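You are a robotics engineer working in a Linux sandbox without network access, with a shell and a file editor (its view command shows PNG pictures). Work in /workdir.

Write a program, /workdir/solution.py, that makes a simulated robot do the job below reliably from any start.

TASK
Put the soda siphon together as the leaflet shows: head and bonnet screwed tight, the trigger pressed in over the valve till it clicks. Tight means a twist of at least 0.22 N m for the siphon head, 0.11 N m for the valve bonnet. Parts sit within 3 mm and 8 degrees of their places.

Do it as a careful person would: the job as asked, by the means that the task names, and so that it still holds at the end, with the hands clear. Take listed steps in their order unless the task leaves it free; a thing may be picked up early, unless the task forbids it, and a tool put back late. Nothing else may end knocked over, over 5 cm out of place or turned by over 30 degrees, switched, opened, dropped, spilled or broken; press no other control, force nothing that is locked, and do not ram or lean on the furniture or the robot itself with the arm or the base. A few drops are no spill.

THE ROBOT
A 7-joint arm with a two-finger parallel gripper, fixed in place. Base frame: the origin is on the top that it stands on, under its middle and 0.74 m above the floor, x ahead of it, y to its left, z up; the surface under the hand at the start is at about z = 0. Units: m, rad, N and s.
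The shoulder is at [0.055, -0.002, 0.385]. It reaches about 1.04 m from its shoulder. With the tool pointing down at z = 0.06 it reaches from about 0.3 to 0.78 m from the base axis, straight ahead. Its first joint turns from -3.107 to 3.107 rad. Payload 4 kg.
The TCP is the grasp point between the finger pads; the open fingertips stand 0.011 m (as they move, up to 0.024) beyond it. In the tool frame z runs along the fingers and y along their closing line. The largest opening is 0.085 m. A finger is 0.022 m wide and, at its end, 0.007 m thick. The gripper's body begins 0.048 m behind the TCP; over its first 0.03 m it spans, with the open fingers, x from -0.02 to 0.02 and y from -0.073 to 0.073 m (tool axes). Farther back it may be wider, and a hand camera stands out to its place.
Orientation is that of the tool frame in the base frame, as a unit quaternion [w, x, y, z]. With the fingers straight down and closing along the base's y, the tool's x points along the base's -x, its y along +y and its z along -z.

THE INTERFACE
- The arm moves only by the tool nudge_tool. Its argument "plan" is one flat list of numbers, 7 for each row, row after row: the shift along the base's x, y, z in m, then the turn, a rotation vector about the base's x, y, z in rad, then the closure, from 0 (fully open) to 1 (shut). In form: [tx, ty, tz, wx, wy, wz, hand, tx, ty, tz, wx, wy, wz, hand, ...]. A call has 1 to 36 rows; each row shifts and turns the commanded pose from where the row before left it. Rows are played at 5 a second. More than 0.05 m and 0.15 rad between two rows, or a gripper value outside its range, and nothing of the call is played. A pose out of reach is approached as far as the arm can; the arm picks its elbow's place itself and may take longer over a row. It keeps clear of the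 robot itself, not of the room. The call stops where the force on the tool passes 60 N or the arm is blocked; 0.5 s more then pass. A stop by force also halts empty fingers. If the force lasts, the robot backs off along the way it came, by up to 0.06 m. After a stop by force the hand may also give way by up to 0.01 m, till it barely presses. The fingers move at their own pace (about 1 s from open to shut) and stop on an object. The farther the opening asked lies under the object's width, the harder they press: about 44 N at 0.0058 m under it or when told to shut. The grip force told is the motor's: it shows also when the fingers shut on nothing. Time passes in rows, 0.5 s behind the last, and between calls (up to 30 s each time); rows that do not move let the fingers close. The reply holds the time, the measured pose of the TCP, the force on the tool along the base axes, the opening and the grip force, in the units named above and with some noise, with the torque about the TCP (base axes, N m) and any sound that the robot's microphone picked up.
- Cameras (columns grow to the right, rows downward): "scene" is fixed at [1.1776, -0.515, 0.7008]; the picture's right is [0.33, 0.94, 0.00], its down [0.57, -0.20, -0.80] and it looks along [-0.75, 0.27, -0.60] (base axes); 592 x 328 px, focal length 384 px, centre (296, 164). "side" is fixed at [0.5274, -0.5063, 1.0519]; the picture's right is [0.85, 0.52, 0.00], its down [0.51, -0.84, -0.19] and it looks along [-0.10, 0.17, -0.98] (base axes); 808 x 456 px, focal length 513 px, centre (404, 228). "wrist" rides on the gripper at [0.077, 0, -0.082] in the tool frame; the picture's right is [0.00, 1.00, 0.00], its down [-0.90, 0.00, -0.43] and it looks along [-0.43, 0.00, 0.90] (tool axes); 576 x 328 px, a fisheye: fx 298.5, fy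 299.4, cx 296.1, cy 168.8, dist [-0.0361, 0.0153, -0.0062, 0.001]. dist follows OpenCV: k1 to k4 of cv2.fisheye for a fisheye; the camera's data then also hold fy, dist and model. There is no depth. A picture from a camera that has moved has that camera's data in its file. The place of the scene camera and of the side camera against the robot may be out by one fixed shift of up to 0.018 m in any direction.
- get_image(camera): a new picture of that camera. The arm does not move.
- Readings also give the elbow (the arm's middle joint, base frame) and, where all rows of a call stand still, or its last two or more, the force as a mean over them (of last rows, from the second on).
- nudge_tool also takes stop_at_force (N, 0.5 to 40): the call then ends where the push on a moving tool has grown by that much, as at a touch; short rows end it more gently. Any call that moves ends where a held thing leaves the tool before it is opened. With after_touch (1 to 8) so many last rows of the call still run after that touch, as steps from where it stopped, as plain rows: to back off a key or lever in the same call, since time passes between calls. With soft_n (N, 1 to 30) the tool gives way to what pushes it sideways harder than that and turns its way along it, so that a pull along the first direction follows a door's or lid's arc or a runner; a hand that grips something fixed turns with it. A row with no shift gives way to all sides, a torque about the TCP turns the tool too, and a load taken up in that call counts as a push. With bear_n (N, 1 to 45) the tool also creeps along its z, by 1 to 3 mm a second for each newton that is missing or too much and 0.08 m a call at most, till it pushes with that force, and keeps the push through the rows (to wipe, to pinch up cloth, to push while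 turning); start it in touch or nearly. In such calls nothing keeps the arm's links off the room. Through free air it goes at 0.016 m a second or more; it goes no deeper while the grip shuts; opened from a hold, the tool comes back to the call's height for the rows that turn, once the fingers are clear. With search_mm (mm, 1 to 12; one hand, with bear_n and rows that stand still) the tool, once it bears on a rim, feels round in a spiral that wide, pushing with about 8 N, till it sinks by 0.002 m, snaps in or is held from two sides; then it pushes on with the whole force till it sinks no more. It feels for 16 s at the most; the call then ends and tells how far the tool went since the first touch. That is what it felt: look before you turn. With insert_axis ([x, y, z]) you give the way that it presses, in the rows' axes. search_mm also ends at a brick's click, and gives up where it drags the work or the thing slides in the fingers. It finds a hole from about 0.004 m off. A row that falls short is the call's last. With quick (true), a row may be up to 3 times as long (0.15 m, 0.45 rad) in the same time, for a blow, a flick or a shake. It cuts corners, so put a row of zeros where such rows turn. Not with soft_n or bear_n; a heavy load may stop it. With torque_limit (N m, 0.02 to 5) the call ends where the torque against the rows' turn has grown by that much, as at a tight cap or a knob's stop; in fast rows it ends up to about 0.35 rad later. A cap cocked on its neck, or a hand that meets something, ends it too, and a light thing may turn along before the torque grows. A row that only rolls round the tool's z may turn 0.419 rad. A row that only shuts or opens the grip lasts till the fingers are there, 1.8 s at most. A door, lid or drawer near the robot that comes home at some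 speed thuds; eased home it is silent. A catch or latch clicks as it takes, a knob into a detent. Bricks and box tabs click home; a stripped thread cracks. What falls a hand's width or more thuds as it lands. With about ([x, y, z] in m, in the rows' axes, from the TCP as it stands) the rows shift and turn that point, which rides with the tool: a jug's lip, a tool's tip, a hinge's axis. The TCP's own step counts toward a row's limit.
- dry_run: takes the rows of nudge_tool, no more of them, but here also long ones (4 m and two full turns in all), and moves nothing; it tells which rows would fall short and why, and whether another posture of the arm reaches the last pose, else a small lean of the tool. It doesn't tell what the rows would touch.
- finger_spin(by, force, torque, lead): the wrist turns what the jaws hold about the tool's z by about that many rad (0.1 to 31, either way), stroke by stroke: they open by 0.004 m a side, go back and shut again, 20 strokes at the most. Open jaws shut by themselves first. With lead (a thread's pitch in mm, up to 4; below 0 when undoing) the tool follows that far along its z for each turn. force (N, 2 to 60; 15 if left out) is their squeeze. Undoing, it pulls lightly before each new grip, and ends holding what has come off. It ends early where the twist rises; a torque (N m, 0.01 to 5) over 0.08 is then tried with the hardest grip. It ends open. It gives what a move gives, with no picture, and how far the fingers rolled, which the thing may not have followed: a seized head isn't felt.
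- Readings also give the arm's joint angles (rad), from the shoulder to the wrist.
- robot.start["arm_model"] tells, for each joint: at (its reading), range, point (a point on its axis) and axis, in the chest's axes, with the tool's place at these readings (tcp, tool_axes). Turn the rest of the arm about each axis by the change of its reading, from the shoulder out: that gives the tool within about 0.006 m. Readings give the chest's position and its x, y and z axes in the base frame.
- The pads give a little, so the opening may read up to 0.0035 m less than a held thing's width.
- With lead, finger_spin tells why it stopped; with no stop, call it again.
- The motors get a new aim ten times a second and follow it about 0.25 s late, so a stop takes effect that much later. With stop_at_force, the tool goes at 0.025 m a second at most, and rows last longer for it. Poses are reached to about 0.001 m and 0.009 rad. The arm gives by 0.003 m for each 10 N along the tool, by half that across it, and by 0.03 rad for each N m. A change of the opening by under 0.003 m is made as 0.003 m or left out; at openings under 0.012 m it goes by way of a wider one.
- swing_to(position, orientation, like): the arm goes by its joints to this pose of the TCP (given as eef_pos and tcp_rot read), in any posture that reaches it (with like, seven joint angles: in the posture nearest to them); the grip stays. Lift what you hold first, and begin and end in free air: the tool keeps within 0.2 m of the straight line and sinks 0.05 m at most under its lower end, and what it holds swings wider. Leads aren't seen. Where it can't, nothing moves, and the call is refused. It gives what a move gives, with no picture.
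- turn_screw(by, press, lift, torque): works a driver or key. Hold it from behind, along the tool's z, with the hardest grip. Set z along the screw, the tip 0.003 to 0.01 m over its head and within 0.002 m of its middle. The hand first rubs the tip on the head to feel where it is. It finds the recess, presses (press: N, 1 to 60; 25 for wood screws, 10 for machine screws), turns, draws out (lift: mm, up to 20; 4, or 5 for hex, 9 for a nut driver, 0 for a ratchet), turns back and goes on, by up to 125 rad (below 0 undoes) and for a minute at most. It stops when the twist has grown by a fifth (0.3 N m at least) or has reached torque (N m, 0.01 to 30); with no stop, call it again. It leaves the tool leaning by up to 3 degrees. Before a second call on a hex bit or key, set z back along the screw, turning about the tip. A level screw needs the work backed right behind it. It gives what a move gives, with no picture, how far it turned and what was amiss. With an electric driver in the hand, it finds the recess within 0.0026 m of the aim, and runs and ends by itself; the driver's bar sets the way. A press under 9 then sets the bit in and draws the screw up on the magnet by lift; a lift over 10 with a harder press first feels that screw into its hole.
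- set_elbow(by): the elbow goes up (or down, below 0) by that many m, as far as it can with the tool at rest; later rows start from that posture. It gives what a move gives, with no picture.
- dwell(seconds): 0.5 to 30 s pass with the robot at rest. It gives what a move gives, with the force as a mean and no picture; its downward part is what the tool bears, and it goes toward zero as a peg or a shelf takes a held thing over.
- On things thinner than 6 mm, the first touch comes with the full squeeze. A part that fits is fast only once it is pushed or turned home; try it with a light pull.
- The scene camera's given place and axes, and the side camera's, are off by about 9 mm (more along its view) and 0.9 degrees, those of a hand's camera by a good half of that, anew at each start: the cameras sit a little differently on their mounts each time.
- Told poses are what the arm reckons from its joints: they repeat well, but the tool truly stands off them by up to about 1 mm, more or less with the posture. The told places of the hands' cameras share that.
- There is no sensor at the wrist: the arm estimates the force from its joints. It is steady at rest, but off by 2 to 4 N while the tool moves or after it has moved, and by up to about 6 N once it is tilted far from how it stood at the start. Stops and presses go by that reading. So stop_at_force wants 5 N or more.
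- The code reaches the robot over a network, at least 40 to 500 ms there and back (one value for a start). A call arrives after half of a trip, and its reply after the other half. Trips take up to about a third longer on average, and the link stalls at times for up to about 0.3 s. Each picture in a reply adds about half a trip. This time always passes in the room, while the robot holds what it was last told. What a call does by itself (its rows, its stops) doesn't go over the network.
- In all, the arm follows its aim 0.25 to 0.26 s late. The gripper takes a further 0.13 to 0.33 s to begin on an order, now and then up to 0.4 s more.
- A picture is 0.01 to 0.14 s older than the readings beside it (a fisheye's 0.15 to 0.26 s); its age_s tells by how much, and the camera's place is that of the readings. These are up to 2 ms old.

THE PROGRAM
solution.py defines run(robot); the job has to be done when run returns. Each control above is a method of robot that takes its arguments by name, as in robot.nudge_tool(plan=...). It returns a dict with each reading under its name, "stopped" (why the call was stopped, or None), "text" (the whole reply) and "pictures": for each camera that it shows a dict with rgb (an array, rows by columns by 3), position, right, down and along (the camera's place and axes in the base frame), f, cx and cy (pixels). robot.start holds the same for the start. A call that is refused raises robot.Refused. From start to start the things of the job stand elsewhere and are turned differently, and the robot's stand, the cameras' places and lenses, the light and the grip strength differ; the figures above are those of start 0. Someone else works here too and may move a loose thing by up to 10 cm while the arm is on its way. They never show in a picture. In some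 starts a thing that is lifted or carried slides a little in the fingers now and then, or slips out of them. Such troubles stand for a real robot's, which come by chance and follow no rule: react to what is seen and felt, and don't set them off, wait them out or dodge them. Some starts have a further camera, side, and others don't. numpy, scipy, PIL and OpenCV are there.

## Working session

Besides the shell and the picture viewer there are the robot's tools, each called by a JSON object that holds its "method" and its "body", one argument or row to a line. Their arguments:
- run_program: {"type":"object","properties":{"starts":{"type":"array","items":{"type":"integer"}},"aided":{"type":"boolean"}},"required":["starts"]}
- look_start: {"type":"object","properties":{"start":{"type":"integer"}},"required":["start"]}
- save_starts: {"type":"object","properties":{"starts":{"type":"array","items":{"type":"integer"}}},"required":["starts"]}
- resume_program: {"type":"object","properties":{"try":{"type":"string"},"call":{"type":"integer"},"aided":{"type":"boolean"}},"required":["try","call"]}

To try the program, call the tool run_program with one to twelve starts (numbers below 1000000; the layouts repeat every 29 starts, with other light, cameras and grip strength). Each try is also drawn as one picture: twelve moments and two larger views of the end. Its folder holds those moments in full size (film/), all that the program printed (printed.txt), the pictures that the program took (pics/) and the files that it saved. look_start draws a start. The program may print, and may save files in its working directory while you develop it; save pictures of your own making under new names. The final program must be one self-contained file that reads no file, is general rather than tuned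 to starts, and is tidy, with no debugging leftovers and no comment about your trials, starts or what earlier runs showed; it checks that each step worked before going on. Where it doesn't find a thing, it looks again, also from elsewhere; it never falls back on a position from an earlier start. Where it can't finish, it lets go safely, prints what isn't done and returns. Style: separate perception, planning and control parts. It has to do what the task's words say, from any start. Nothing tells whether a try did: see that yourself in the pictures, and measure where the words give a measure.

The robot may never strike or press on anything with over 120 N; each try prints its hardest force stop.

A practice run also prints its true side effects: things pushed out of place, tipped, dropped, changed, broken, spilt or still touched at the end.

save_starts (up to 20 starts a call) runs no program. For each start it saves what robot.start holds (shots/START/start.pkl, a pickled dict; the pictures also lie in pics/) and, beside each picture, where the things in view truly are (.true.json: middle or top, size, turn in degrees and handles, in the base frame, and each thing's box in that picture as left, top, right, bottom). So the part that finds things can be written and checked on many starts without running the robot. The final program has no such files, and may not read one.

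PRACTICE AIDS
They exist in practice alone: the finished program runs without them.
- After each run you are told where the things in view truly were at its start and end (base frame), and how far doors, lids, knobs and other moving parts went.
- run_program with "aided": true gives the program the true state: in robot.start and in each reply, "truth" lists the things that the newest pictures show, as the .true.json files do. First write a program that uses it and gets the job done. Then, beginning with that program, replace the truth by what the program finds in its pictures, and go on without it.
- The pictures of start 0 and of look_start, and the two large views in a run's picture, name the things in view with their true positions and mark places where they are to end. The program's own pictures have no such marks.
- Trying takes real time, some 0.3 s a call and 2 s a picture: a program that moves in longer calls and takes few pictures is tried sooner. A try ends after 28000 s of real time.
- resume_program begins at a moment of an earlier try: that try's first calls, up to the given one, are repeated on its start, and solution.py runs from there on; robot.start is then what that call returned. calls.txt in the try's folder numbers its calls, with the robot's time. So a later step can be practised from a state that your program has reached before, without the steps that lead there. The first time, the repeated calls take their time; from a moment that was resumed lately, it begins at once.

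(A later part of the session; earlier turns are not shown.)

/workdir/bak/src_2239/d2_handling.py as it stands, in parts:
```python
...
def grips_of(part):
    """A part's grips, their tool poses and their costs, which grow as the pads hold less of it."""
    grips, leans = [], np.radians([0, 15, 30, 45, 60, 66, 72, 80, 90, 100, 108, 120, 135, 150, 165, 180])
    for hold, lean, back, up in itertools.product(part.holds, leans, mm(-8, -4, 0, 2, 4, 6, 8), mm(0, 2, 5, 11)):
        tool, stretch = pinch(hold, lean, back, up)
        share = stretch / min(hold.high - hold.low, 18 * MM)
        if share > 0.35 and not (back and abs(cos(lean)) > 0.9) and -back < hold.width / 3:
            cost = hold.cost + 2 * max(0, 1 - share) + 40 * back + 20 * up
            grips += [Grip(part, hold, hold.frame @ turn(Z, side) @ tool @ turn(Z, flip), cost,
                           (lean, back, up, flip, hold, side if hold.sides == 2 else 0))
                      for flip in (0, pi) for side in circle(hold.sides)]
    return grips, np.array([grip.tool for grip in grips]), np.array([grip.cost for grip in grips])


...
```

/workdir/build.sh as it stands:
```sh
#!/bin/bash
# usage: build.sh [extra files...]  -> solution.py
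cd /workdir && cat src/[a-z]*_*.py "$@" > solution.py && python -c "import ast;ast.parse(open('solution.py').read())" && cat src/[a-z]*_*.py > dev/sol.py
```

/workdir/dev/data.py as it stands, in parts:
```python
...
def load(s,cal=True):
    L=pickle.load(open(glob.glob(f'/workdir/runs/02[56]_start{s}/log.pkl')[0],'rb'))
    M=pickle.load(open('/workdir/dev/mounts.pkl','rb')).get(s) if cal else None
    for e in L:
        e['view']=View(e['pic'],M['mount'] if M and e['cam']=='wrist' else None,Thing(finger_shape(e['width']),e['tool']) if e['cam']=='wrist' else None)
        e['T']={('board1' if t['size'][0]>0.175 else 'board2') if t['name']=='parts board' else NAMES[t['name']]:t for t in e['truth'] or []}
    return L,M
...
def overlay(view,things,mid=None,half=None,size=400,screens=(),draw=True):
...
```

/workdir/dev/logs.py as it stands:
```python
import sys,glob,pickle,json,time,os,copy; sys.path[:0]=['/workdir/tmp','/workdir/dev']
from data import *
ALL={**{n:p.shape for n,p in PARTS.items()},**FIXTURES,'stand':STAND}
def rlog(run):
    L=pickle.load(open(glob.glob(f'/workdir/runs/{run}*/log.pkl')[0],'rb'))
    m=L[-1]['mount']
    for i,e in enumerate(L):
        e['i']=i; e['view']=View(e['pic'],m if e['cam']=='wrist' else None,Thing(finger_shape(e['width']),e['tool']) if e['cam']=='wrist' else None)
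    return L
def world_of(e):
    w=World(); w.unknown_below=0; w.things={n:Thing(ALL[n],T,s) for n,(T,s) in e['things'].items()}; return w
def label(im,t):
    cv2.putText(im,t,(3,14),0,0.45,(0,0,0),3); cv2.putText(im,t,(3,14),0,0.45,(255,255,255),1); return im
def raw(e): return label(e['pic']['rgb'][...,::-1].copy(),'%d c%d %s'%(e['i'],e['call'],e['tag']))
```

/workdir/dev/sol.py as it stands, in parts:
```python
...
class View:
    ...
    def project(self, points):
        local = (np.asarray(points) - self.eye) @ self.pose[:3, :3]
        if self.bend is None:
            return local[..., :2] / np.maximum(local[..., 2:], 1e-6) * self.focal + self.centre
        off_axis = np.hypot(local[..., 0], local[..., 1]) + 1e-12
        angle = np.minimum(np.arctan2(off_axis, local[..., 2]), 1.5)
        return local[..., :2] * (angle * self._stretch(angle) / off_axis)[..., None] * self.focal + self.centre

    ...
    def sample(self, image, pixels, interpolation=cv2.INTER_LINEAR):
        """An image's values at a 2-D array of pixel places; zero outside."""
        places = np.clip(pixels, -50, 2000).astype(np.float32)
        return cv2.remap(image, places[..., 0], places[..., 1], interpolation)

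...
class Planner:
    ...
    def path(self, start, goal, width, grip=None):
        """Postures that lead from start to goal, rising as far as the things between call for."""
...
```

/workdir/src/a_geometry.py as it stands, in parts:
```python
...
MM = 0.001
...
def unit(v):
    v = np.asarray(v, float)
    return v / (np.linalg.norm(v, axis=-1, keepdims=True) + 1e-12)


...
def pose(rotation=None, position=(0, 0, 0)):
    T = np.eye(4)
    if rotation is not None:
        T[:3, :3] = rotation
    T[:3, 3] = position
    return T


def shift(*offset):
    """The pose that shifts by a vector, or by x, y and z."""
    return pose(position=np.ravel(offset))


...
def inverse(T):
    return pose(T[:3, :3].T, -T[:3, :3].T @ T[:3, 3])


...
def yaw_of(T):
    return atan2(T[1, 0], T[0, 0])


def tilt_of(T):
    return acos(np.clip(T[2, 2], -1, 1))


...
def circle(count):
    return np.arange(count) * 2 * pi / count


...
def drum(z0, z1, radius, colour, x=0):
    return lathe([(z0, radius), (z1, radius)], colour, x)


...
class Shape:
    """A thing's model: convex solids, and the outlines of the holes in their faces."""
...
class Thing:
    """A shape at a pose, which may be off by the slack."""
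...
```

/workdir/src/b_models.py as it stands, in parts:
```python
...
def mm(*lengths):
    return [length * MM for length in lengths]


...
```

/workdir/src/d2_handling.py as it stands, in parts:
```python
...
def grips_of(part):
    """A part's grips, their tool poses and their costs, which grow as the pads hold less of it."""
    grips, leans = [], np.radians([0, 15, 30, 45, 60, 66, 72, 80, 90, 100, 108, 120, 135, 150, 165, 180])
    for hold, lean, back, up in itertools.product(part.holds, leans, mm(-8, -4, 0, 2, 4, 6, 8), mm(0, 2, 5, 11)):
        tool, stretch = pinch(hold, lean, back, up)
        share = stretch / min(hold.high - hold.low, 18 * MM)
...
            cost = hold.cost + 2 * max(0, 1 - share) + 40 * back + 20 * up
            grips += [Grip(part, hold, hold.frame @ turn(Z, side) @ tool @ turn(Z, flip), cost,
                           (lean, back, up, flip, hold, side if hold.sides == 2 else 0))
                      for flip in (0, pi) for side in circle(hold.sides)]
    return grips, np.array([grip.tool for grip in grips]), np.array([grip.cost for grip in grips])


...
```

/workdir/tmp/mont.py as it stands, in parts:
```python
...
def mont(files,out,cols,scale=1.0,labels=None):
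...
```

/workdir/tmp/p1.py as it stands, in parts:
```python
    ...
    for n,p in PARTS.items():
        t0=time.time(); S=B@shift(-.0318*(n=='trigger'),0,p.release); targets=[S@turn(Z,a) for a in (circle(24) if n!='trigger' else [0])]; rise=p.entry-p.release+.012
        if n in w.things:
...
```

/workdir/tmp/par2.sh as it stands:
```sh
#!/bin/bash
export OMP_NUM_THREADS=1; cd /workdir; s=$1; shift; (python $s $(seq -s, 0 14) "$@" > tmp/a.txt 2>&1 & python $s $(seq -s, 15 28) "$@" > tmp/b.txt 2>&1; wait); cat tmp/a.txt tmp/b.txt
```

```bash
cd /workdir && mkdir -p bak && cp -r src bak/src_$(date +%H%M) && export OMP_NUM_THREADS=1 && python - <<'E'
def sub(path, old, new, count=1):
    s=open(path).read()
    assert old in s, (path, old[:60])
    open(path,'w').write(s.replace(old,new,count))
sub('src/d2_handling.py','''        if share > 0.35 and not (back and abs(cos(lean)) > 0.9) and -back < hold.width / 3:
''','''        least_back, most_back = -hold.width / 3 * (abs(cos(lean)) < 0.8), 8 * MM * (abs(cos(lean)) < 0.9)
        if share > 0.35 and least_back <= back <= most_back:
''')
sub('tmp/p1.py',"(circle(24) if p.is_round else [0.3*(n=='head')])","(circle(24) if n!='trigger' else [0])")
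E
./build.sh dev/trace.py && timeout 550 tmp/par2.sh tmp/p1.py | sed 's/tube a0 b0 t0 g0.0 //; s/seal a0 b0 t0 g0.0 //; s/stem a0 b0 t0 g0.0 //; s/spri a0 b0 t0 g0.0 //; s/bonn a0 b0 t0 g0.0 //; s/ [01]s//g'
```

```text
0 c0.8 | c1.3 | head a90 b-4 t17 g-0.2 c2.1 | c2.2 | c0.5 | bonn a15 b0 t15 g0.2 c1.3 | trig a66 b6 t24 g0.6 c3.8
1 c0.7 | c1.4 | head a80 b-4 t19 g-0.1 c1.7 | stem* a100 b4 t5 g0.2 c5.5 2s | c1.7 | bonn a15 b0 t15 g0.2 c0.9 | trig* a90 b2 t21 g0.1 c4.9 3s
2 tube a45 b0 t45 g0.0 c1.4 | c2.0 | head a66 b0 t36 g0.0 c2.3 | c0.9 | c0.6 | bonn a30 b0 t30 g0.3 c1.4 | trig* a90 b2 t0 g0.1 c3.8 2s
3 tube a15 b0 t15 g0.4 c1.2 | c1.3 | head a90 b-8 t9 g-0.3 c2.6 | c1.2 | c1.5 | c1.6 | trig a66 b6 t24 g0.6 c4.2
4 tube a45 b0 t45 g0.0 c1.5 | c2.2 | head a90 b-8 t9 g-0.3 c2.0 | c0.5 | spri a15 b0 t15 g0.4 c1.3 | c0.6 | trig* a72 b4 t18 g1.3 c5.5
5 tube a45 b0 t45 g0.0 c1.3 | seal a45 b0 t45 g0.0 c1.3 | head a72 b0 t27 g0.0 c2.1 | c0.4 | c1.5 | c0.5 | trig a66 b6 t24 g0.6 c3.3
6 tube a15 b0 t15 g0.4 c1.4 | c1.2 | head a72 b0 t27 g0.0 c1.7 | c0.8 | c0.5 | c0.9 | trig a60 b6 t30 g0.5 c3.0
7 tube a45 b0 t45 g0.0 c1.5 | c2.2 | head a100 b2 t28 g0.1 c2.6 | c2.2 | c0.4 | c0.4 | trig a66 b6 t24 g0.7 c3.6
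8 c0.7 | c1.0 | head a80 b-4 t19 g-0.1 c1.8 | c0.4 | spri a15 b0 t15 g0.4 c1.1 | c0.4 | trig* a90 b2 t0 g0.1 c3.9 2s
9 c1.1 | c1.6 | head a66 b0 t36 g0.0 c1.8 | c1.7 | spri a45 b0 t45 g0.0 c1.6 | c0.8 | trig* a90 b2 t0 g0.1 c4.4 2s
10 c1.0 | c2.1 | head a72 b0 t27 g0.0 c1.8 | c1.5 | spri a45 b0 t45 g0.0 c1.8 | c0.5 | trig a66 b6 t24 g0.6 c4.2
11 c0.8 | c2.0 | head a66 b0 t36 g0.0 c1.8 | c1.5 | spri a45 b0 t45 g0.0 c1.8 | c0.6 | trig a66 b6 t24 g0.7 c3.9
12 tube a45 b0 t45 g0.0 c1.6 | seal a45 b0 t45 g0.0 c1.7 | head a90 b-8 t9 g-0.3 c1.8 | c1.2 | c1.4 | c1.0 | trig* a100 b2 t10 g0.2 c4.4 2s
13 c0.5 | c0.5 | head a90 b-8 t9 g-0.3 c1.8 | c0.7 | c0.5 | c0.8 | trig a66 b6 t24 g0.6 c3.5
14 c0.6 | c0.9 | head a90 b-8 t9 g-0.3 c1.8 | c0.4 | c0.6 | c0.5 | trig a60 b8 t26 g1.2 c3.9
15 c0.7 | c1.1 | head a90 b-4 t17 g-0.2 c2.0 | c0.4 | c0.5 | c0.5 | trig* a66 b6 t24 g1.6 c6.0
16 tube a45 b0 t45 g0.0 c1.3 | c2.0 | head a90 b-8 t9 g-0.3 c2.1 | c0.5 | c0.8 | c0.5 | trig a135 b4 t47 g1.2 c4.9
17 tube a45 b0 t45 g0.0 c1.4 | c1.9 | head a90 b-8 t9 g-0.3 c2.0 | c0.4 | spri a45 b0 t45 g0.0 c1.9 | bonn a15 b0 t15 g0.2 c1.1 | trig* a90 b2 t0 g0.1 c3.8 3s
18 c1.3 | c2.0 | head a90 b-8 t9 g-0.3 c1.7 | c0.8 | c0.4 | c1.1 | trig a60 b6 t30 g0.5 c3.9
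19 tube a45 b0 t45 g0.0 c1.5 | c1.8 | head a90 b-8 t9 g-0.3 c1.7 | c1.2 | c0.8 | c0.7 | trig* a108 b4 t18 g0.4 c4.9
20 c0.7 | c1.3 | head a90 b-8 t9 g-0.3 c1.9 | c1.1 | c0.5 | bonn a15 b0 t15 g0.2 c1.2 | trig a66 b6 t24 g0.6 c3.2
21 c1.1 | c1.6 | head a100 b0 t1 g0.0 c3.8 | c0.5 | c0.6 | bonn a15 b0 t15 g0.2 c0.9 | trig a66 b4 t18 g0.2 c2.9
22 c0.7 | c1.5 | head a90 b-8 t9 g-0.3 c1.8 | c0.5 | c0.6 | c1.0 | trig* a100 b4 t10 g0.3 c4.4 2s
23 c1.1 | c1.8 | head a90 b-8 t9 g-0.3 c1.9 | c1.5 | c0.5 | c0.5 | trig* a90 b2 t0 g0.1 c4.1 3s
24 c1.5 | c1.9 | head a90 b4 t30 g0.2 c2.4 | c0.7 | c0.5 | bonn a15 b0 t15 g0.2 c1.3 | trig* a90 b2 t0 g0.1 c3.6 2s
25 tube a15 b0 t15 g0.4 c1.0 | c0.7 | head a90 b-4 t17 g-0.2 c2.2 | stem* a100 b4 t5 g0.2 c4.1 3s | c1.0 | c1.6 | trig a60 b6 t30 g0.5 c3.1
26 c1.2 | c1.9 | head a90 b-8 t9 g-0.3 c2.1 | c0.4 | c0.5 | bonn a30 b0 t30 g0.3 c1.4 | trig a66 b6 t24 g0.6 c3.0
27 c1.4 | c2.2 | head a90 b-8 t9 g-0.3 c1.9 | stem a15 b0 t15 g0.2 c2.4 | c1.7 | bonn a30 b0 t30 g0.3 c1.6 | trig* a90 b2 t0 g0.2 c4.7 2s
28 c1.3 | c1.5 | head a80 b2 t25 g0.1 c2.3 | c0.5 | c0.7 | c0.5 | trig* a90 b2 t0 g0.1 c3.8 2s
```

{"method": "run_program", "body": {
  "starts": [0,1,2],
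  "aided": true
}}

```text
start 0: the program ran to its end; ended at 843 s after 341 calls; force stops 0; side effects: none; picture: runs/028_start0/film.png
truly, at the start (base frame, m): dip tube middle [0.146, -0.303, 0.078], turned -19.0 degrees; neck seal middle [0.203, -0.323, 0.027], turned -19.0 degrees; valve stem middle [0.288, -0.156, 0.023], turned -100.0 degrees; valve spring middle [0.48, -0.378, 0.012], turned 133.0 degrees; siphon head middle [0.671, -0.306, 0.016], turned 146.0 degrees; valve bonnet middle [0.826, -0.108, 0.011], turned -52.0 degrees; siphon trigger middle [0.521, -0.13, 0.007], turned -85.0 degrees; parts board middle [0.203, -0.323, 0.036], turned -19.0 degrees; siphon bottle middle [0.45, -0.24, 0.078], turned 0.0 degrees
truly, at the end (base frame, m): dip tube middle [0.45, -0.24, 0.106], turned 14.0 degrees; neck seal middle [0.449, -0.24, 0.16], turned -4.0 degrees; valve stem middle [0.45, -0.241, 0.2], turned 60.0 degrees; valve spring middle [0.45, -0.24, 0.196], turned -103.0 degrees; siphon head middle [0.443, -0.232, 0.172], turned 131.0 degrees; valve bonnet middle [0.45, -0.24, 0.203], turned 62.0 degrees; siphon trigger middle [0.473, -0.267, 0.206], turned 132.0 degrees; siphon bottle middle [0.45, -0.24, 0.078], turned 0.0 degrees; parts board middle [0.69, -0.2, 0.017], turned 0.0 degrees; leaflet middle [0.472, 0.047, 0.133], turned -2.0 degrees
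The bonnet: the fingers closed to 25.5 mm on it.
The siphon is put together.

start 1: the program ran to its end; ended at 2050 s after 835 calls; force stops 0; side effects: none; picture: runs/028_start1/film.png
truly, at the start (base frame, m): dip tube middle [0.258, -0.238, 0.078], turned 16.0 degrees; neck seal middle [0.316, -0.221, 0.027], turned 16.0 degrees; valve stem middle [0.271, -0.153, 0.005], turned -164.0 degrees; valve spring middle [0.375, -0.075, 0.012], turned 98.0 degrees; siphon head middle [0.601, -0.043, 0.016], turned 71.0 degrees; valve bonnet middle [0.738, -0.267, 0.011], turned 24.0 degrees; siphon trigger middle [0.792, -0.132, 0.013], turned 151.0 degrees; leaflet middle [0.602, 0.144, 0.133], turned 3.0 degrees; siphon bottle middle [0.5, -0.14, 0.078], turned 0.0 degrees
truly, at the end (base frame, m): dip tube middle [0.499, -0.139, 0.106], turned 45.0 degrees; neck seal middle [0.5, -0.139, 0.16], turned 46.0 degrees; valve stem middle [0.499, -0.14, 0.2], turned 142.0 degrees; valve spring middle [0.375, -0.075, 0.012], turned 98.0 degrees; siphon head middle [0.493, -0.148, 0.172], turned -129.0 degrees; valve bonnet middle [0.738, -0.267, 0.011], turned 24.0 degrees; siphon trigger middle [0.792, -0.132, 0.013], turned 151.0 degrees; parts board middle [0.777, -0.073, 0.017], turned -10.0 degrees
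The head: the fingers met something on their way to it.
The stem: the robot refused a move (it found no way there; nothing moved).
The stem: the stem wasn't found.
The stem: the stem wasn't found.
The stem: the stem wasn't found.
The stem: the stem wasn't found.
The stem: the stem wasn't found.
The stem: the stem wasn't found.
The stem: the stem wasn't found.
The stem: the stem wasn't found.
Not finished: the stem couldn't be fitted. Still to be fitted: stem, spring, bonnet, trigger.

start 2: the program ran to its end; ended at 373 s after 145 calls; force stops 0; side effects: none; picture: runs/028_start2/film.png
truly, at the start (base frame, m): dip tube middle [0.151, -0.211, 0.078], turned -68.0 degrees; neck seal middle [0.173, -0.267, 0.027], turned -68.0 degrees; valve stem middle [0.015, -0.388, 0.023], turned 2.0 degrees; valve spring middle [0.196, -0.646, 0.012], turned 109.0 degrees; siphon head middle [0.117, -0.51, 0.016], turned -132.0 degrees; valve bonnet middle [0.417, -0.77, 0.011], turned 99.0 degrees; siphon trigger middle [0.261, -0.611, 0.007], turned 79.0 degrees; leaflet middle [0.527, -0.341, 0.133], turned -45.0 degrees; siphon bottle middle [0.29, -0.488, 0.078], turned -45.0 degrees; parts board middle [0.173, -0.267, 0.036], turned -68.0 degrees
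truly, at the end (base frame, m): dip tube middle [0.151, -0.211, 0.078], turned -68.0 degrees; neck seal middle [0.173, -0.267, 0.027], turned -68.0 degrees; valve stem middle [0.015, -0.388, 0.023], turned 2.0 degrees; valve spring middle [0.196, -0.646, 0.012], turned 109.0 degrees; siphon head middle [0.117, -0.51, 0.016], turned -132.0 degrees; valve bonnet middle [0.417, -0.77, 0.011], turned 99.0 degrees; siphon trigger middle [0.261, -0.611, 0.007], turned 79.0 degrees; parts board middle [0.173, -0.267, 0.036], turned -68.0 degrees; siphon bottle middle [0.29, -0.488, 0.078], turned -45.0 degrees
The tube: it no longer lies where it was seen.
The tube: it no longer lies where it was seen.
The tube: it no longer lies where it was seen.
The tube: it no longer lies where it was seen.
The tube: it no longer lies where it was seen.
The tube: it no longer lies where it was seen.
The tube: it no longer lies where it was seen.
The tube: it no longer lies where it was seen.
The tube: it no longer lies where it was seen.
The tube: it no longer lies where it was seen.
Not finished: the tube couldn't be fitted. Still to be fitted: tube, seal, head, stem, spring, bonnet, trigger.
```

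```bash
cd /workdir && grep -v "screw_head nudge bear_n=6,torque=0.45.*\[\]$" runs/028_start0/trace.txt | cut -c1-170 | sed -n '8,200p'; echo; head -12 runs/028_start2/trace.txt | cut -c1-150
```

```text
[46 115s] held tube moved [ 1.2 -0.1  0.7] rot [ 0.1  0.2 -0. ] e0.55 err[ 0.2  0.3 -0.8] tilt 0/0
[46 115s] drift bottle [-0.5 -0.1  0. ]
[50 126s] insert z39.4
[54 135s] on_siphon tube q0.93 off [-0.2  1.3  0. ] err[ 0.3  0.6 -0.2] tilt 1/0
[54 135s] state_of tube home
[59 150s] note seal q1.26 n2 err[-0.2  0.5 -0.7] tilt 0/0
[59 150s] transfer seal a0 back0 up0 tilt0 g0.0 c1.2
[63 155s] confirm q1.32 err[-0.4 -0.3 -0.7] tilt 0/0
[67 162s] pick w26.6 f16
[71 168s] held seal moved [-0.1  0.2 -0.2] rot [-0.1 -0.5 -0. ] e0.74 err[-0.6 -0.6 -0.2] tilt 0/0
[71 168s] drift bottle [0.2 0.1 0. ]
[73 172s]     insert nudge stop_a=6 [ 450.1 -239.7  193.1] F [-0.1, -0.3, 0.3] tz -0.02 w25.9 ['stopped in row 10: force']
[74 177s]     insert nudge bear_n=8,search=3 [ 448.3 -241.2  180.9] F [0.3, -0.3, 1.9] tz 0.06 w25.9 ['the tool went since the first touch: [-0.0017, -0.0011, -0.0121]', 
[76 180s] insert z158.2
[80 188s] on_siphon seal q0.97 off [-0.5 -1.1  1.5] err[ 0.3 -0.1  0.8] tilt 1/2
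[80 188s] state_of seal home
[87 197s] note head q1.10 n2 err[-0.2  0.8  0.6] tilt 99/100 yaw 145/146
[87 197s] transfer head a90 back-4 up0 tilt17 g-0.2 c1.9
[92 205s] confirm q1.14 err[-0.4  2.1  0.6] tilt 99/100 yaw 145/146
[96 213s] pick w42.2 f43
[101 224s] held head moved [-0.1  0.5  0.5] rot [-0.8 -2.4  0.9] e0.42 err[-1.2 -1.8  0.7] tilt 3/5 yaw 135/131
[101 224s] drift bottle [0.5 0.6 0. ]
[105 232s] insert z150.6
[113 252s] on_siphon head q0.85 off [-0.   0.3  4.9] err[-0.8  0.2 -1.1] tilt 1/0 yaw 133/131
[113 252s] state_of head set on cpu 5
[113 252s] head_yaw 150
[163 373s]     screw_head nudge bear_n=6,torque=0.45 [ 449.9 -239.7  198.9] F [0.4, -0.4, 1.5] tz -0.13 w30.7 ['stopped in row 12: torque']
[164 374s]     screw_head nudge torque=0.6 [ 449.5 -239.8  198.9] F [-0.7, 0.7, 0.1] tz -0.16 w31.1 ['stopped in row 4: torque']
[172 387s] on_siphon head q0.78 off [-0.9  0.6 -1.4] err[ 0.3  0.9 -1.2] tilt 1/0 yaw 128/132
[172 387s] state_of head home
[179 401s] note stem q1.29 n2 err[-0.  -0.3 -0.3] tilt 0/0
[179 401s] transfer stem a0 back0 up0 tilt0 g0.0 c2.1
[184 411s] confirm q1.35 err[ 0.3  0.2 -0.3] tilt 0/0
[188 418s] pick w6.7 f43
[194 435s] held stem moved [-0.4  0.1  0.2] rot [ 0.  -0.6 -0. ] e0.60 err[-0.4  0.2 -0.8] tilt 1/0
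[194 435s] drift head [ 0.5 -0.5  0. ]
[198 443s] insert z176.3
[206 464s] state_of stem home
[213 474s] note spring q1.48 n2 err[-0.3 -0.1 -0.3] tilt 0/0
[213 474s] transfer spring a0 back0 up0 tilt0 g0.0 c0.4
[218 480s] confirm q1.53 err[-0.1 -0.2 -0.3] tilt 0/0
[222 487s] pick w12.6 f17
[226 497s] held spring moved [-0.6 -0.1  1.3] rot [ 0.2 -0.7  0. ] e0.62 err[-0.1 -0.9 -1.7] tilt 1/0
[226 497s] drift head [ 0.6 -0.6  0. ]
[230 506s] insert z189.1
[234 515s] state_of spring home
[241 529s] note bonnet q1.54 n2 err[-0.1 -0.1 -0.1] tilt 0/0
[241 529s] transfer bonnet a15 back0 up0 tilt15 g0.2 c1.1
[246 537s] confirm q1.39 err[-0.2  0.  -0.1] tilt 0/0
[251 546s] SETBACK in pick the fingers closed to 25.5 mm on it
[259 559s] note bonnet q1.19 n2 err[-1.2  0.1 -0.1] tilt 0/0
[259 559s] note bonnet q1.28 n1 err[-2.3 -0.9 -0.1] tilt 0/0
[267 573s] note bonnet q1.46 n2 err[-1.4  0.3 -0.1] tilt 0/0
[267 573s] transfer bonnet a30 back0 up0 tilt30 g0.3 c1.3
[271 579s] confirm q1.51 err[-1.9  0.9 -0.1] tilt 0/0
[275 586s] pick w31.8 f42
[280 599s] held bonnet moved [0.4 0.2 0.2] rot [ 0.  -0.  -0.1] e0.72 err[-0.   0.1 -0.3] tilt 0/0
[280 599s] drift head [ 0.5 -0.2 -0. ]
[284 608s] insert z195.3
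[289 624s] refit_head err[-0.9  0.3 -1.4] tilt 0/0 yaw 132/132
[289 624s] on_siphon bonnet q1.60 off [ 1.1 -0.4  3.3] err[-0.1  0.1  0.2] tilt 1/0
[289 624s] state_of bonnet set on
[295 645s]     screw_bonnet nudge bear_n=6,torque=0.45 [ 451.2 -239.9  224. ] F [0.4, 1.0, 7.3] tz -0.04 w31.8 []
[296 691s]     screw_bonnet finge by=8,force=15,torque=0.18,lead=1 [ 450.  -239.4  222.1] F [0.1, -0.3, -0.2] tz -0.08 w48.1 ['fingers rolled: 7.994']
[297 736s]     screw_bonnet finge by=8,force=15,torque=0.18,lead=1 [ 449.6 -240.4  221.4] F [0.9, -1.2, 0.0] tz -0.02 w48.1 ['fingers rolled: 7.365', 'stopped: the twist 
[298 748s]     screw_bonnet finge by=8,force=15,torque=0.18,lead=1 [ 449.8 -240.   221.5] F [-0.6, 0.2, -0.5] tz -0.12 w48.1 ['fingers rolled: 0.035', 'stopped: the twist
[304 760s] refit_head err[-0.9  0.2 -1.4] tilt 0/0 yaw 132/131
[304 760s] on_siphon bonnet q1.47 off [ 0.  -0.1 -1. ] err[-0.4  0.  -1.1] tilt 0/0
[304 760s] state_of bonnet home
[311 774s] note trigger q1.42 n2 err[-0.8  1.7 -0.5] tilt 90/90 yaw -85/-85
[311 774s] transfer trigger a90 back2 up0 tilt0 g0.1 c2.5
[316 781s] confirm q1.30 err[-0.7  2.1 -0.5] tilt 90/90 yaw -85/-85
[320 788s] pick w8.1 f44
[327 811s] held trigger moved [-0.2  0.3  0.4] rot [ 0.1 -0.7 -0. ] e0.62 err[1.7 0.1 0.4] tilt 1/1 yaw 132/132
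[327 811s] drift head [ 0.8 -0.8 -0. ]
[330 818s]     click_home nudge bear_n=10 [ 455.9 -278.   204.4] F [-2.1, -0.9, 10.2] tz 0.18 w8.1 []
[331 822s]     click_home nudge bear_n=25 [ 455.9 -277.8  203. ] F [-5.5, 1.2, 25.4] tz 0.22 w8.1 ['heard: snap']
[333 825s] insert z179.4
[340 840s] on_siphon trigger q1.28 off [-0.   0.2 -0.2] err[ 0.5 -0.4  0.1] tilt 1/0 yaw 132/132
[340 840s] state_of trigger home

[26 64s] note tube q0.97 n12 err[0.3 3.9 0.9] tilt 4/0
[26 64s] survey mount [-2.5 -0.4  7.1] err[-0.6  0.5  3.5] tilt 0/0 missing [] cpu 17
[30 89s] note tube q1.32 n2 err[-1.1  0.5 -0.3] tilt 0/0
[30 89s] transfer tube a45 back0 up0 tilt45 g0.0 c1.6
[35 102s] SETBACK in confirm it no longer lies where it was seen
[42 117s] note tube q1.18 n2 err[-0.9  0.6 -0.3] tilt 0/0
[42 117s] transfer tube a45 back0 up0 tilt45 g0.0 c1.7
[47 130s] SETBACK in confirm it no longer lies where it was seen
[54 145s] note tube q1.10 n2 err[-1.1  0.6 -0.3] tilt 0/0
[54 145s] transfer tube a45 back0 up0 tilt45 g0.0 c1.7
[59 158s] SETBACK in confirm it no longer lies where it was seen
[66 173s] note tube q1.12 n2 err[-0.8  0.6 -0.3] tilt 0/0
```

```bash
cd /workdir && export OMP_NUM_THREADS=1 && grep -v "screw_head nudge bear_n=6,torque=0.45.*\[\]$" runs/028_start1/trace.txt | cut -c1-170 | sed -n '22,62p'; cat > tmp/v.py <<'E'
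import sys; sys.path[:0]=['dev','tmp']
from logs import *
# usage: v.py RUN name:index ...   (overlay of the world's thing, or raw:index)
L=rlog(sys.argv[1]); ims=[]
for a in sys.argv[2:]:
    n,i=a.split(':'); e=L[int(i)] if i[0]!='c' else min(L,key=lambda e:abs(e['call']-int(i[1:])))
    if n=='raw': ims.append(raw(e)); continue
    w=world_of(e); t=w.things.get(n) or Thing(ALL[n],e['tool']@inverse(e['grip'][1]))
    ims.append(label(overlay(e['view'],[t],size=328,half=max(.025,1.2*t.shape.radius)),'%d c%d %s'%(e['i'],e['call'],e['tag'])))
H=328; rows=[[]]
for im in ims:
    if sum(x.shape[1] for x in rows[-1])+im.shape[1]>1750: rows.append([])
    rows[-1].append(im)
W=max(sum(x.shape[1] for x in r) for r in rows)
cv2.imwrite('tmp/m1.png',np.vstack([np.hstack(r+[np.zeros((H,W-sum(x.shape[1] for x in r),3),np.uint8)]) for r in rows]))
E
python tmp/v.py 028_start2 raw:c35 tube:c35 raw:c47
```

```text
[88 210s] on_siphon seal q1.00 off [1.  0.3 0.6] err[-0.9 -0.5 -0.1] tilt 0/0
[88 210s] state_of seal home
[95 222s] note head q1.35 n2 err[-0.2 -0.9  0.6] tilt 99/100 yaw 71/71
[95 222s] transfer head a90 back-8 up0 tilt10 g-0.3 c1.6
[99 231s] confirm q1.41 err[0.8 0.1 0.6] tilt 99/100 yaw 71/71
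[103 239s] pick w40.5 f19
[108 253s] held head moved [-0.2 -0.3  0. ] rot [-0.2  0.6 -0.1] e0.59 err[-0.8 -1.6 -0.4] tilt 1/0 yaw 146/146
[108 253s] drift bottle [-0.1  0.1  0. ]
[112 261s] insert z148.7
[120 280s] on_siphon head q0.87 off [-0.1 -0.1  5.3] err[-0.4 -0.9 -0.7] tilt 0/0 yaw 147/146
[120 280s] state_of head set on
[120 280s] head_yaw 165
[136 320s]     screw_head nudge stop_a=6 [ 498.9 -140.2  217. ] F [-1.2, -2.3, 2.5] tz -0.05 w42.3 ['stopped in row 5: force']
[138 325s] SETBACK in screw_head the fingers met something on their way to it
[143 335s] on_siphon head q0.79 off [1.1 0.6 5.3] err[-1.2 -1.1  1.3] tilt 1/0 yaw -74/-70
[143 335s] state_of head set on
[143 335s] head_yaw 165
[200 476s]     screw_head nudge bear_n=6,torque=0.45 [ 499.4 -140.4  200.3] F [-1.9, 0.4, 2.6] tz 0.12 w31.2 ['stopped in row 5: torque']
[201 481s]     screw_head nudge torque=0.6 [ 498.5 -140.8  201.1] F [-0.8, -0.2, 0.1] tz 0.08 w31.5 ['stopped in row 16: torque']
[209 496s] on_siphon head q0.91 off [-0.6  0.3 -0.9] err[-1.5  0.1 -0.8] tilt 1/0 yaw -132/-130
[209 496s] state_of head home
[217 519s] note stem q1.45 n2 err[-1.1 -0.6 -0. ] tilt 94/95
[217 519s] transfer stem a100 back6 up0 tilt6 g1.2 c5.6
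[222 529s] confirm q1.01 err[-1.1 -1.  -0. ] tilt 94/95
[226 536s] pick w6.3 f35
[229 545s] SETBACK in insert the robot refused a move (it found no way there; nothing moved)
[233 554s] held stem moved [-0.2 -0.1  0.5] rot [-0.   0.9  0.2] e0.71 err[ 0.   0.5 -0.9] tilt 93/95
[245 578s] note stem q1.46 n2 err[-0.3 -0.4 -0. ] tilt 94/95
[245 578s] transfer stem a90 back4 up0 tilt4 g0.2 c2.2
[250 590s] confirm q1.52 err[-0.7 -0.2 -0. ] tilt 94/95
[254 598s] pick w6.3 f36
[259 614s] held stem moved [-0.4  0.1 -0.2] rot [-0.  -0.2  0.1] e0.54 err[ 0.3 -0.5  0.2] tilt 0/0
[259 614s] drift head [-0.4 -0.8 -0. ]
[261 619s]     insert nudge stop_a=6 [ 488.8 -160.7  228.1] F [1.0, 1.8, 4.5] tz -0.05 w6.3 ['stopped in row 12: force']
[262 638s]     insert nudge bear_n=8,search=3 [ 489.4 -161.   214.1] F [-4.4, 3.6, 10.9] tz -0.47 w6.3 ['the tool went since the first touch: [0.0008, 0.0003, -0.0007]']
[264 642s] insert z175.7
[275 671s] state_of stem loose
[275 671s] note stem q-1.00 n0 -
[279 677s] note stem q0.36 n2 -
[283 686s] note stem q0.38 n2 -
[288 695s] note stem q0.83 n2 err[ 559.6   54.1 -195. ] tilt 94/0
```

View /workdir/tmp/m1.png

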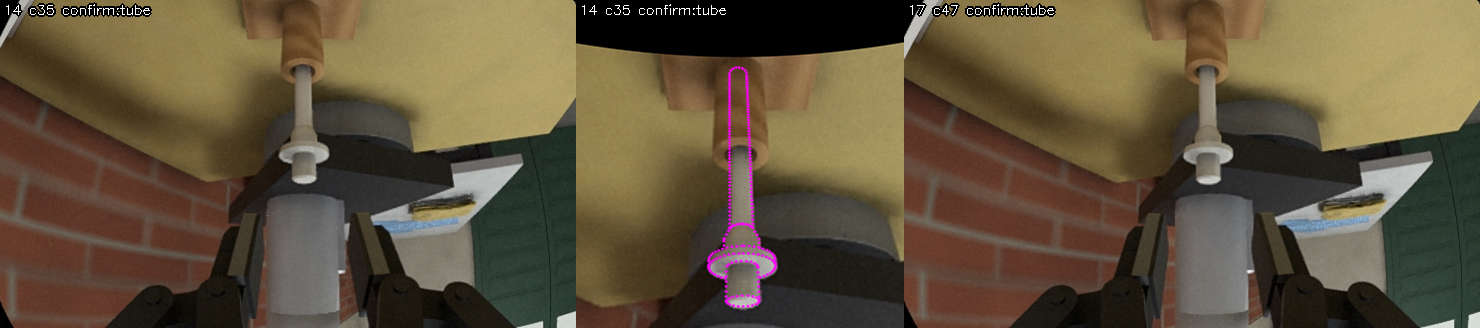

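```bash
cd /workdir && export OMP_NUM_THREADS=1 && cat > tmp/c.py <<'E'
import sys; sys.path[:0]=['dev','tmp']
from logs import *
C,S=pickle.load(open(glob.glob(f'runs/{sys.argv[1]}*/calls.pkl')[0],'rb'))
np.set_printoptions(precision=1,suppress=True)
for c in C:
    if int(sys.argv[2])<=c['call']<=int(sys.argv[3]):
        r=c['r']; w,x,y,z=r['tcp_rot']; T=pose(Rotation.from_quat([x,y,z,w]).as_matrix(),r['eef_pos'])
        k={a:b for a,b in c['k'].items() if a not in('plan','position','orientation','like','insert_axis')}
        if len(sys.argv)>4 and sys.argv[4]=='o' and not k: continue
        print(c['call'],c['n'][:5],len(c['k'].get('plan',[]))//7,list(k.values()),T[:3,3]*1000,'yaw %.0f tilt %.0f q7 %.2f w%.1f g%.0f'%(np.degrees(yaw_of(T)),180-np.degrees(tilt_of(T)),r['joint angles'][6],r['width']*1e3,r['grip_force']),r['contact_force'],r['wrist_torque'][2],(r['stopped'] or '')[:30])
E
python tmp/c.py 028_start1 121 138; python tmp/c.py 028_start1 144 201 o; python tmp/c.py 028_start0 114 164 o;  python tmp/v.py 028_start1 head:c267 head:c269 head:c272 head:c275
```

```text
121 nudge 1 [] [ 534.9 -151.7  268.5] yaw -133 tilt 30 q7 -1.72 w42.0 g0 [0.2, 0.3, 3.4] 0.11 
122 swing 0 [] [ 498.4 -141.   255.9] yaw -33 tilt 0 q7 -0.29 w42.0 g0 [-4.3, -0.2, 1.6] -0.06 
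123 nudge 3 [] [ 498.7 -141.1  228.2] yaw -34 tilt 0 q7 -0.29 w42.0 g0 [-2.0, 1.3, 2.1] 0.22 
124 nudge 6 [6] [ 498.9 -141.   204.8] yaw -34 tilt 0 q7 -0.29 w42.0 g0 [-2.1, 0.2, 1.4] 0.12 
125 nudge 1 [] [ 499.2 -140.7  206. ] yaw -34 tilt 0 q7 -0.29 w32.1 g36 [-0.1, 1.8, 1.3] 0.02 
126 nudge 5 [] [ 501.7 -139.8  208. ] yaw 18 tilt 1 q7 0.44 w32.1 g36 [1.5, 4.2, 2.9] -1.42 
127 nudge 2 [] [ 499.  -138.3  207.5] yaw 24 tilt 1 q7 0.53 w38.1 g36 [-5.3, 10.7, 4.0] -4.33 
128 nudge 1 [] [ 497.  -137.5  206.9] yaw 26 tilt 1 q7 0.58 w41.1 g36 [-6.0, 15.3, 3.6] -6.46 
129 nudge 1 [] [ 496.  -136.8  206.8] yaw 28 tilt 2 q7 0.61 w43.5 g36 [-9.4, 15.3, 4.7] -8.08 
130 nudge 26 [6, 0.45] [ 497.  -142.8  207.2] yaw -150 tilt 1 q7 -1.89 w31.2 g36 [-1.3, -0.9, 7.8] 0.2 
131 nudge 7 [6, 0.45] [ 497.4 -140.8  207. ] yaw 161 tilt 1 q7 -2.60 w31.2 g36 [-2.7, 0.2, 5.2] -0.05 
132 nudge 1 [] [ 497.2 -141.1  206.3] yaw 161 tilt 1 q7 -2.60 w42.0 g0 [-1.7, -2.0, -1.6] 0.03 
133 nudge 4 [] [ 499.  -140.8  231.9] yaw 160 tilt 3 q7 -2.62 w42.3 g0 [-2.9, -1.3, 0.8] -0.06 
134 nudge 9 [] [ 499.4 -142.4  232.7] yaw -20 tilt 3 q7 -0.92 w42.3 g0 [-3.0, 1.0, 1.2] -0.07 
135 nudge 2 [] [ 498.4 -139.2  226.5] yaw -19 tilt 0 q7 -0.91 w42.3 g0 [-2.3, -1.0, 0.4] 0.09 
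136 nudge 6 [6] [ 498.9 -140.2  217. ] yaw -19 tilt 0 q7 -0.90 w42.3 g0 [-1.2, -2.3, 2.5] -0.05 stopped in row 5: the force on
137 nudge 6 [] [ 499.9 -140.4  267.4] yaw -19 tilt 0 q7 -0.85 w42.3 g0 [-3.0, -0.4, 0.5] -0.22 
138 nudge 7 [] [ 499.3 -140.1  317. ] yaw -19 tilt 0 q7 -0.80 w42.3 g0 [-1.0, -1.2, -1.3] -0.13 
146 nudge 6 [6] [ 499.9 -140.3  204.9] yaw -75 tilt 0 q7 -0.96 w42.3 g0 [-1.5, -0.2, 1.5] 0.04 
153 nudge 6 [6] [ 500.  -140.3  205.6] yaw -42 tilt 0 q7 0.40 w42.0 g0 [-2.2, -1.1, 1.9] 0.16 
157 nudge 19 [6, 0.45] [ 500.4 -139.7  204.7] yaw -64 tilt 0 q7 0.00 w31.5 g36 [-1.1, 0.8, 5.6] 0.15 
158 nudge 19 [6, 0.45] [ 500.7 -140.   204.3] yaw 156 tilt 0 q7 -2.28 w31.5 g36 [-2.7, 0.1, 2.7] 0.03 
163 nudge 6 [6] [ 500.3 -139.3  204.1] yaw -25 tilt 0 q7 -0.54 w42.0 g0 [0.4, 0.6, 0.4] -0.07 
165 nudge 17 [6, 0.45] [ 500.4 -139.7  204.2] yaw -152 tilt 0 q7 -2.28 w31.5 g36 [-1.6, -3.5, 5.9] 0.04 
170 nudge 6 [6] [ 499.8 -140.1  203. ] yaw 29 tilt 0 q7 0.01 w42.0 g0 [-1.1, 0.6, 1.5] 0.17 
172 nudge 22 [6, 0.45] [ 500.4 -139.6  202.4] yaw -129 tilt 0 q7 -2.20 w31.5 g36 [-0.8, 1.3, 5.6] -0.01 
177 nudge 6 [6] [ 500.4 -140.3  203.5] yaw 51 tilt 0 q7 0.23 w42.0 g0 [-1.1, 0.1, 1.4] 0.12 
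179 nudge 23 [6, 0.45] [ 499.9 -139.9  202.3] yaw -120 tilt 0 q7 -2.33 w31.5 g36 [-4.8, 0.9, 5.6] 0.2 
184 nudge 6 [6] [ 499.7 -139.6  202. ] yaw 60 tilt 0 q7 0.36 w42.0 g0 [-0.9, 1.4, 3.6] 0.19 
186 nudge 24 [6, 0.45] [ 500.2 -139.7  201.5] yaw -119 tilt 0 q7 -2.33 w31.5 g36 [0.2, 0.5, 7.4] 0.13 
191 nudge 6 [6] [ 500.4 -139.6  201.3] yaw 61 tilt 0 q7 0.38 w42.0 g0 [-1.2, 1.2, 2.4] 0.12 
193 nudge 25 [6, 0.45] [ 499.8 -140.1  200.2] yaw -118 tilt 0 q7 -2.36 w31.5 g36 [-3.8, 0.4, 3.4] 0.17 
198 nudge 6 [6] [ 499.1 -140.4  200.7] yaw 62 tilt 0 q7 0.42 w42.0 g0 [-1.7, 0.7, 1.9] 0.14 
200 nudge 25 [6, 0.45] [ 499.4 -140.4  200.3] yaw 36 tilt 0 q7 0.00 w31.2 g36 [-1.9, 0.4, 2.6] 0.12 stopped in row 5: the torque g
201 nudge 27 [0.6] [ 498.5 -140.8  201.1] yaw 11 tilt 1 q7 -0.38 w31.5 g35 [-0.8, -0.2, 0.1] 0.08 stopped in row 16: the torque 
117 nudge 6 [6] [ 449.7 -239.8  205.3] yaw -47 tilt 0 q7 -0.27 w42.2 g0 [0.5, -0.7, -0.2] -0.08 
121 nudge 27 [6, 0.45] [ 452.2 -239.3  203.3] yaw -175 tilt 1 q7 -2.04 w31.8 g44 [1.7, -0.6, 5.7] 0.0 
126 nudge 6 [6] [ 449.4 -240.1  204. ] yaw 5 tilt 0 q7 -0.32 w42.2 g0 [-0.8, 0.2, -0.7] -0.09 
128 nudge 19 [6, 0.45] [ 450.1 -239.6  203.4] yaw -134 tilt 0 q7 -2.40 w31.8 g44 [-0.2, 3.5, 6.2] -0.15 
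133 nudge 6 [6] [ 450.2 -240.   203.5] yaw 46 tilt 0 q7 0.38 w42.2 g0 [0.0, -0.1, -0.4] 0.0 
135 nudge 25 [6, 0.45] [ 450.2 -239.5  202.4] yaw -133 tilt 0 q7 -2.29 w31.8 g44 [-2.0, 0.5, 6.6] 0.07 
140 nudge 6 [6] [ 450.2 -239.9  203.3] yaw 47 tilt 0 q7 0.39 w42.2 g0 [1.0, 0.2, -0.3] 0.01 
142 nudge 25 [6, 0.45] [ 450.2 -239.6  202.1] yaw -133 tilt 0 q7 -2.29 w31.8 g44 [-1.6, 1.7, 7.2] 0.0 
147 nudge 6 [6] [ 449.8 -239.5  201.3] yaw 47 tilt 0 q7 0.39 w42.2 g0 [-0.8, -0.9, 0.1] 0.03 
149 nudge 25 [6, 0.45] [ 450.2 -239.7  200.3] yaw -133 tilt 0 q7 -2.29 w31.8 g44 [-1.1, 0.0, 3.6] 0.02 
154 nudge 6 [6] [ 450.1 -239.4  200.9] yaw 47 tilt 1 q7 0.39 w42.2 g0 [-0.7, -0.1, -0.3] -0.04 
156 nudge 25 [6, 0.45] [ 450.2 -239.7  200.2] yaw -133 tilt 0 q7 -2.28 w31.8 g44 [0.2, 0.4, 4.5] 0.02 
161 nudge 6 [6] [ 449.1 -239.7  199.9] yaw 47 tilt 0 q7 0.40 w42.2 g0 [-0.2, 0.4, 0.0] 0.1 
163 nudge 25 [6, 0.45] [ 449.9 -239.7  198.9] yaw -33 tilt 0 q7 -0.86 w30.7 g44 [0.4, -0.4, 1.5] -0.13 stopped in row 12: the torque 
164 nudge 27 [0.6] [ 449.5 -239.8  198.9] yaw -35 tilt 0 q7 -0.89 w31.1 g44 [-0.7, 0.7, 0.1] -0.16 stopped in row 4: the torque g
```

View /workdir/tmp/m1.png

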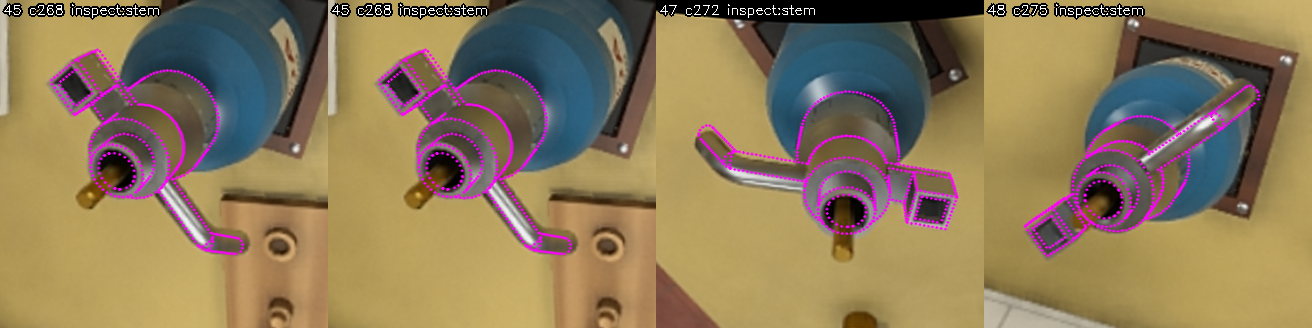

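```bash
cd /workdir && export OMP_NUM_THREADS=1 && python tmp/c.py 028_start1 147 157 | cut -c1-120; python tmp/c.py 028_start0 118 121 | cut -c1-120; grep -c . runs/027_start8/calls.txt; sed -n '162,176p' runs/027_start8/calls.txt | cut -c1-200; ls runs | head -30 | tr '\n' ' '
```

```text
147 nudge 1 [] [ 500.1 -140.   205.4] yaw -74 tilt 0 q7 -0.96 w32.1 g36 [-0.7, 2.0, -0.7] -0.05 
148 nudge 19 [] [ 500.4 -140.   206.4] yaw 138 tilt 0 q7 2.05 w32.1 g36 [-2.2, 1.0, 5.8] -0.05 
149 nudge 1 [] [ 500.4 -140.1  205.1] yaw 138 tilt 0 q7 2.05 w42.0 g0 [-1.5, 1.7, 2.5] 0.01 
150 nudge 4 [] [ 500.2 -140.3  232. ] yaw 138 tilt 0 q7 2.08 w42.0 g0 [-2.4, -0.2, -0.2] -0.24 
151 nudge 9 [] [ 500.4 -139.5  231.5] yaw -42 tilt 0 q7 0.37 w42.0 g0 [-0.4, 0.4, 1.0] -0.03 
152 nudge 2 [] [ 500.2 -140.3  227.3] yaw -42 tilt 0 q7 0.37 w42.0 g0 [-1.5, 0.1, 1.7] 0.03 
153 nudge 6 [6] [ 500.  -140.3  205.6] yaw -42 tilt 0 q7 0.40 w42.0 g0 [-2.2, -1.1, 1.9] 0.16 
154 nudge 1 [] [ 500.1 -140.1  205.6] yaw -42 tilt 0 q7 0.40 w31.5 g36 [-1.2, -0.2, 1.8] 0.15 
155 nudge 9 [] [ 500.1 -140.7  205.5] yaw 60 tilt 0 q7 1.91 w31.5 g36 [-0.3, -0.8, 0.3] -0.04 
156 nudge 2 [] [ 500.1 -140.4  205.5] yaw 75 tilt 0 q7 2.14 w31.5 g36 [-0.1, 0.8, -0.7] -0.05 
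157 nudge 19 [6, 0.45] [ 500.4 -139.7  204.7] yaw -64 tilt 0 q7 0.00 w31.5 g36 [-1.1, 0.8, 5.6] 0.15 
118 nudge 1 [] [ 449.7 -239.7  205.3] yaw -47 tilt 0 q7 -0.27 w31.8 g44 [0.8, -0.3, 0.0] -0.15 
119 nudge 5 [] [ 449.6 -241.2  205. ] yaw -1 tilt 1 q7 0.38 w38.1 g44 [1.9, -0.2, -0.3] -3.71 
120 nudge 2 [] [ 449.4 -239.9  205.1] yaw 18 tilt 0 q7 0.66 w31.8 g44 [-1.5, -2.3, -1.0] -0.03 
121 nudge 27 [6, 0.45] [ 452.2 -239.3  203.3] yaw -175 tilt 1 q7 -2.04 w31.8 g44 [1.7, -0.6, 5.7] 0.0 
689
162 361.9 s nudge_tool
163 368.5 s swing_to
164 369.8 s nudge_tool
165 371.7 s nudge_tool
166 373.8 s nudge_tool
167 375.1 s nudge_tool
168 380.6 s nudge_tool
169 383.1 s nudge_tool
170 385.3 s nudge_tool
171 386.7 s nudge_tool
172 390.3 s nudge_tool
173 391.4 s nudge_tool
174 393.3 s nudge_tool
175 395.3 s nudge_tool
176 400.6 s nudge_tool
003_start0 004_start0 005_start8 006_start8 007_start8 008_start8 009_start8 010_start8 011_start8 012_start8 013_start8 014_start8 015_start8 016_start8 017_start8 018_start8 019_start8 020_start8 021_start8 022_start8 023_start8 024_start8 025_start0 025_start3 026_start1 026_start12 026_start14 026_start16 026_start19 026_start2 
```

```bash
cd /workdir && export OMP_NUM_THREADS=1 && cat > tmp/s2.py <<'E'
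import sys; sys.path[:0]=['dev','tmp']
from logs import *
def line(v,H,radius,low,high):
    toward=unit((v.eye-H[:3,3])*[1,1,0]); ln=H[:3,3]*[1,1,0]+radius*MM*toward+np.linspace(low*MM*Z,high*MM*Z,6)
    lines=ln+np.multiply.outer(mm(-1,0,1),np.cross(Z,toward))[:,None]
    h=v.sample(v.hues,v.project(lines)).mean(1); return h[h[:,1].argmin()]
for run in sys.argv[1:]:
  L=rlog(run); out={}
  for e in L:
    n=e['tag'].split(':')[-1]
    if e['tag'].split(':')[0] in('check','inspect') and n in('head','stem','spring') and 'head' in e['things'] and e['things']['head'][0][2,3]<.147:
        v=e['view']; H=e['things']['head'][0]; out.setdefault(n,[]).append('%.0f,%.0f'%(line(v,H,5.2,202.5,206)[1]*100,line(v,H,3.2,211,220)[1]*100))
  print(run,' | '.join(n+' '+' '.join(x[:4]) for n,x in out.items()))
E
python tmp/s2.py 027 028_start0 028_start1; python tmp/c.py 028_start1 226 231 | cut -c1-130
```

```text
027 head 43,26 35,42 | stem -26,-36 -43,-55 | spring 43,-43 28,-55
028_start0 head 40,41 35,40 | stem 18,-6 -46,-50 -43,-53 -60,-60 | spring 31,-60 38,-52
028_start1 head 37,26 43,35 | stem -30,-60 34,-4 -60,-60 -9,-35
226 nudge 4 [] [ 267.4 -144.6   57.7] yaw 105 tilt 6 q7 -2.20 w6.3 g35 [1.1, -0.3, -0.6] -0.1 
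227 swing 0 [] [ 312.9 -165.1  156.3] yaw 110 tilt 4 q7 -2.59 w6.3 g35 [-2.9, -0.1, -0.4] -0.15 
228 swing 0 [] [ 267.1 -143.9  270.1] yaw 105 tilt 6 q7 -2.95 w6.3 g35 [-0.7, 0.4, 0.7] 0.06 
229 swing 0 [] [343.4 -30.1 180.7] yaw 84 tilt 49 q7 -2.85 w6.3 g35 [-3.0, -1.9, 1.6] -0.2 
230 swing 0 [] [ 321.1 -127.5  136.4] yaw -175 tilt 34 q7 -1.98 w6.3 g35 [-1.1, 0.0, 3.2] 0.1 
231 swing 0 [] [ 532.5 -291.5  170. ] yaw -90 tilt 6 q7 -1.18 w6.3 g36 [-2.2, 0.8, 1.0] 0.12 
```

```bash
cd /workdir && export OMP_NUM_THREADS=1 && cat > tmp/s3.py <<'E'
import sys; sys.path[:0]=['dev','tmp']
from logs import *
ims=[]
for run in sys.argv[2:]:
  for e in rlog(run):
    if e['tag']=='inspect:'+sys.argv[1]:
        H=e['things']['head'][0]; t=Thing(Shape([drum(24,45.5,3.2,'brass')]),shift(*H[:2,3],.177))
        ims.append(label(overlay(e['view'],[t],mid=np.r_[H[:2,3],.207],half=0.022,size=220),'%s %d'%(run[-3:],e['i'])))
mont(ims[:16],'tmp/m1.png',8)
E
python tmp/s3.py stem 028_start0 028_start1
```

```text
(no output)
```

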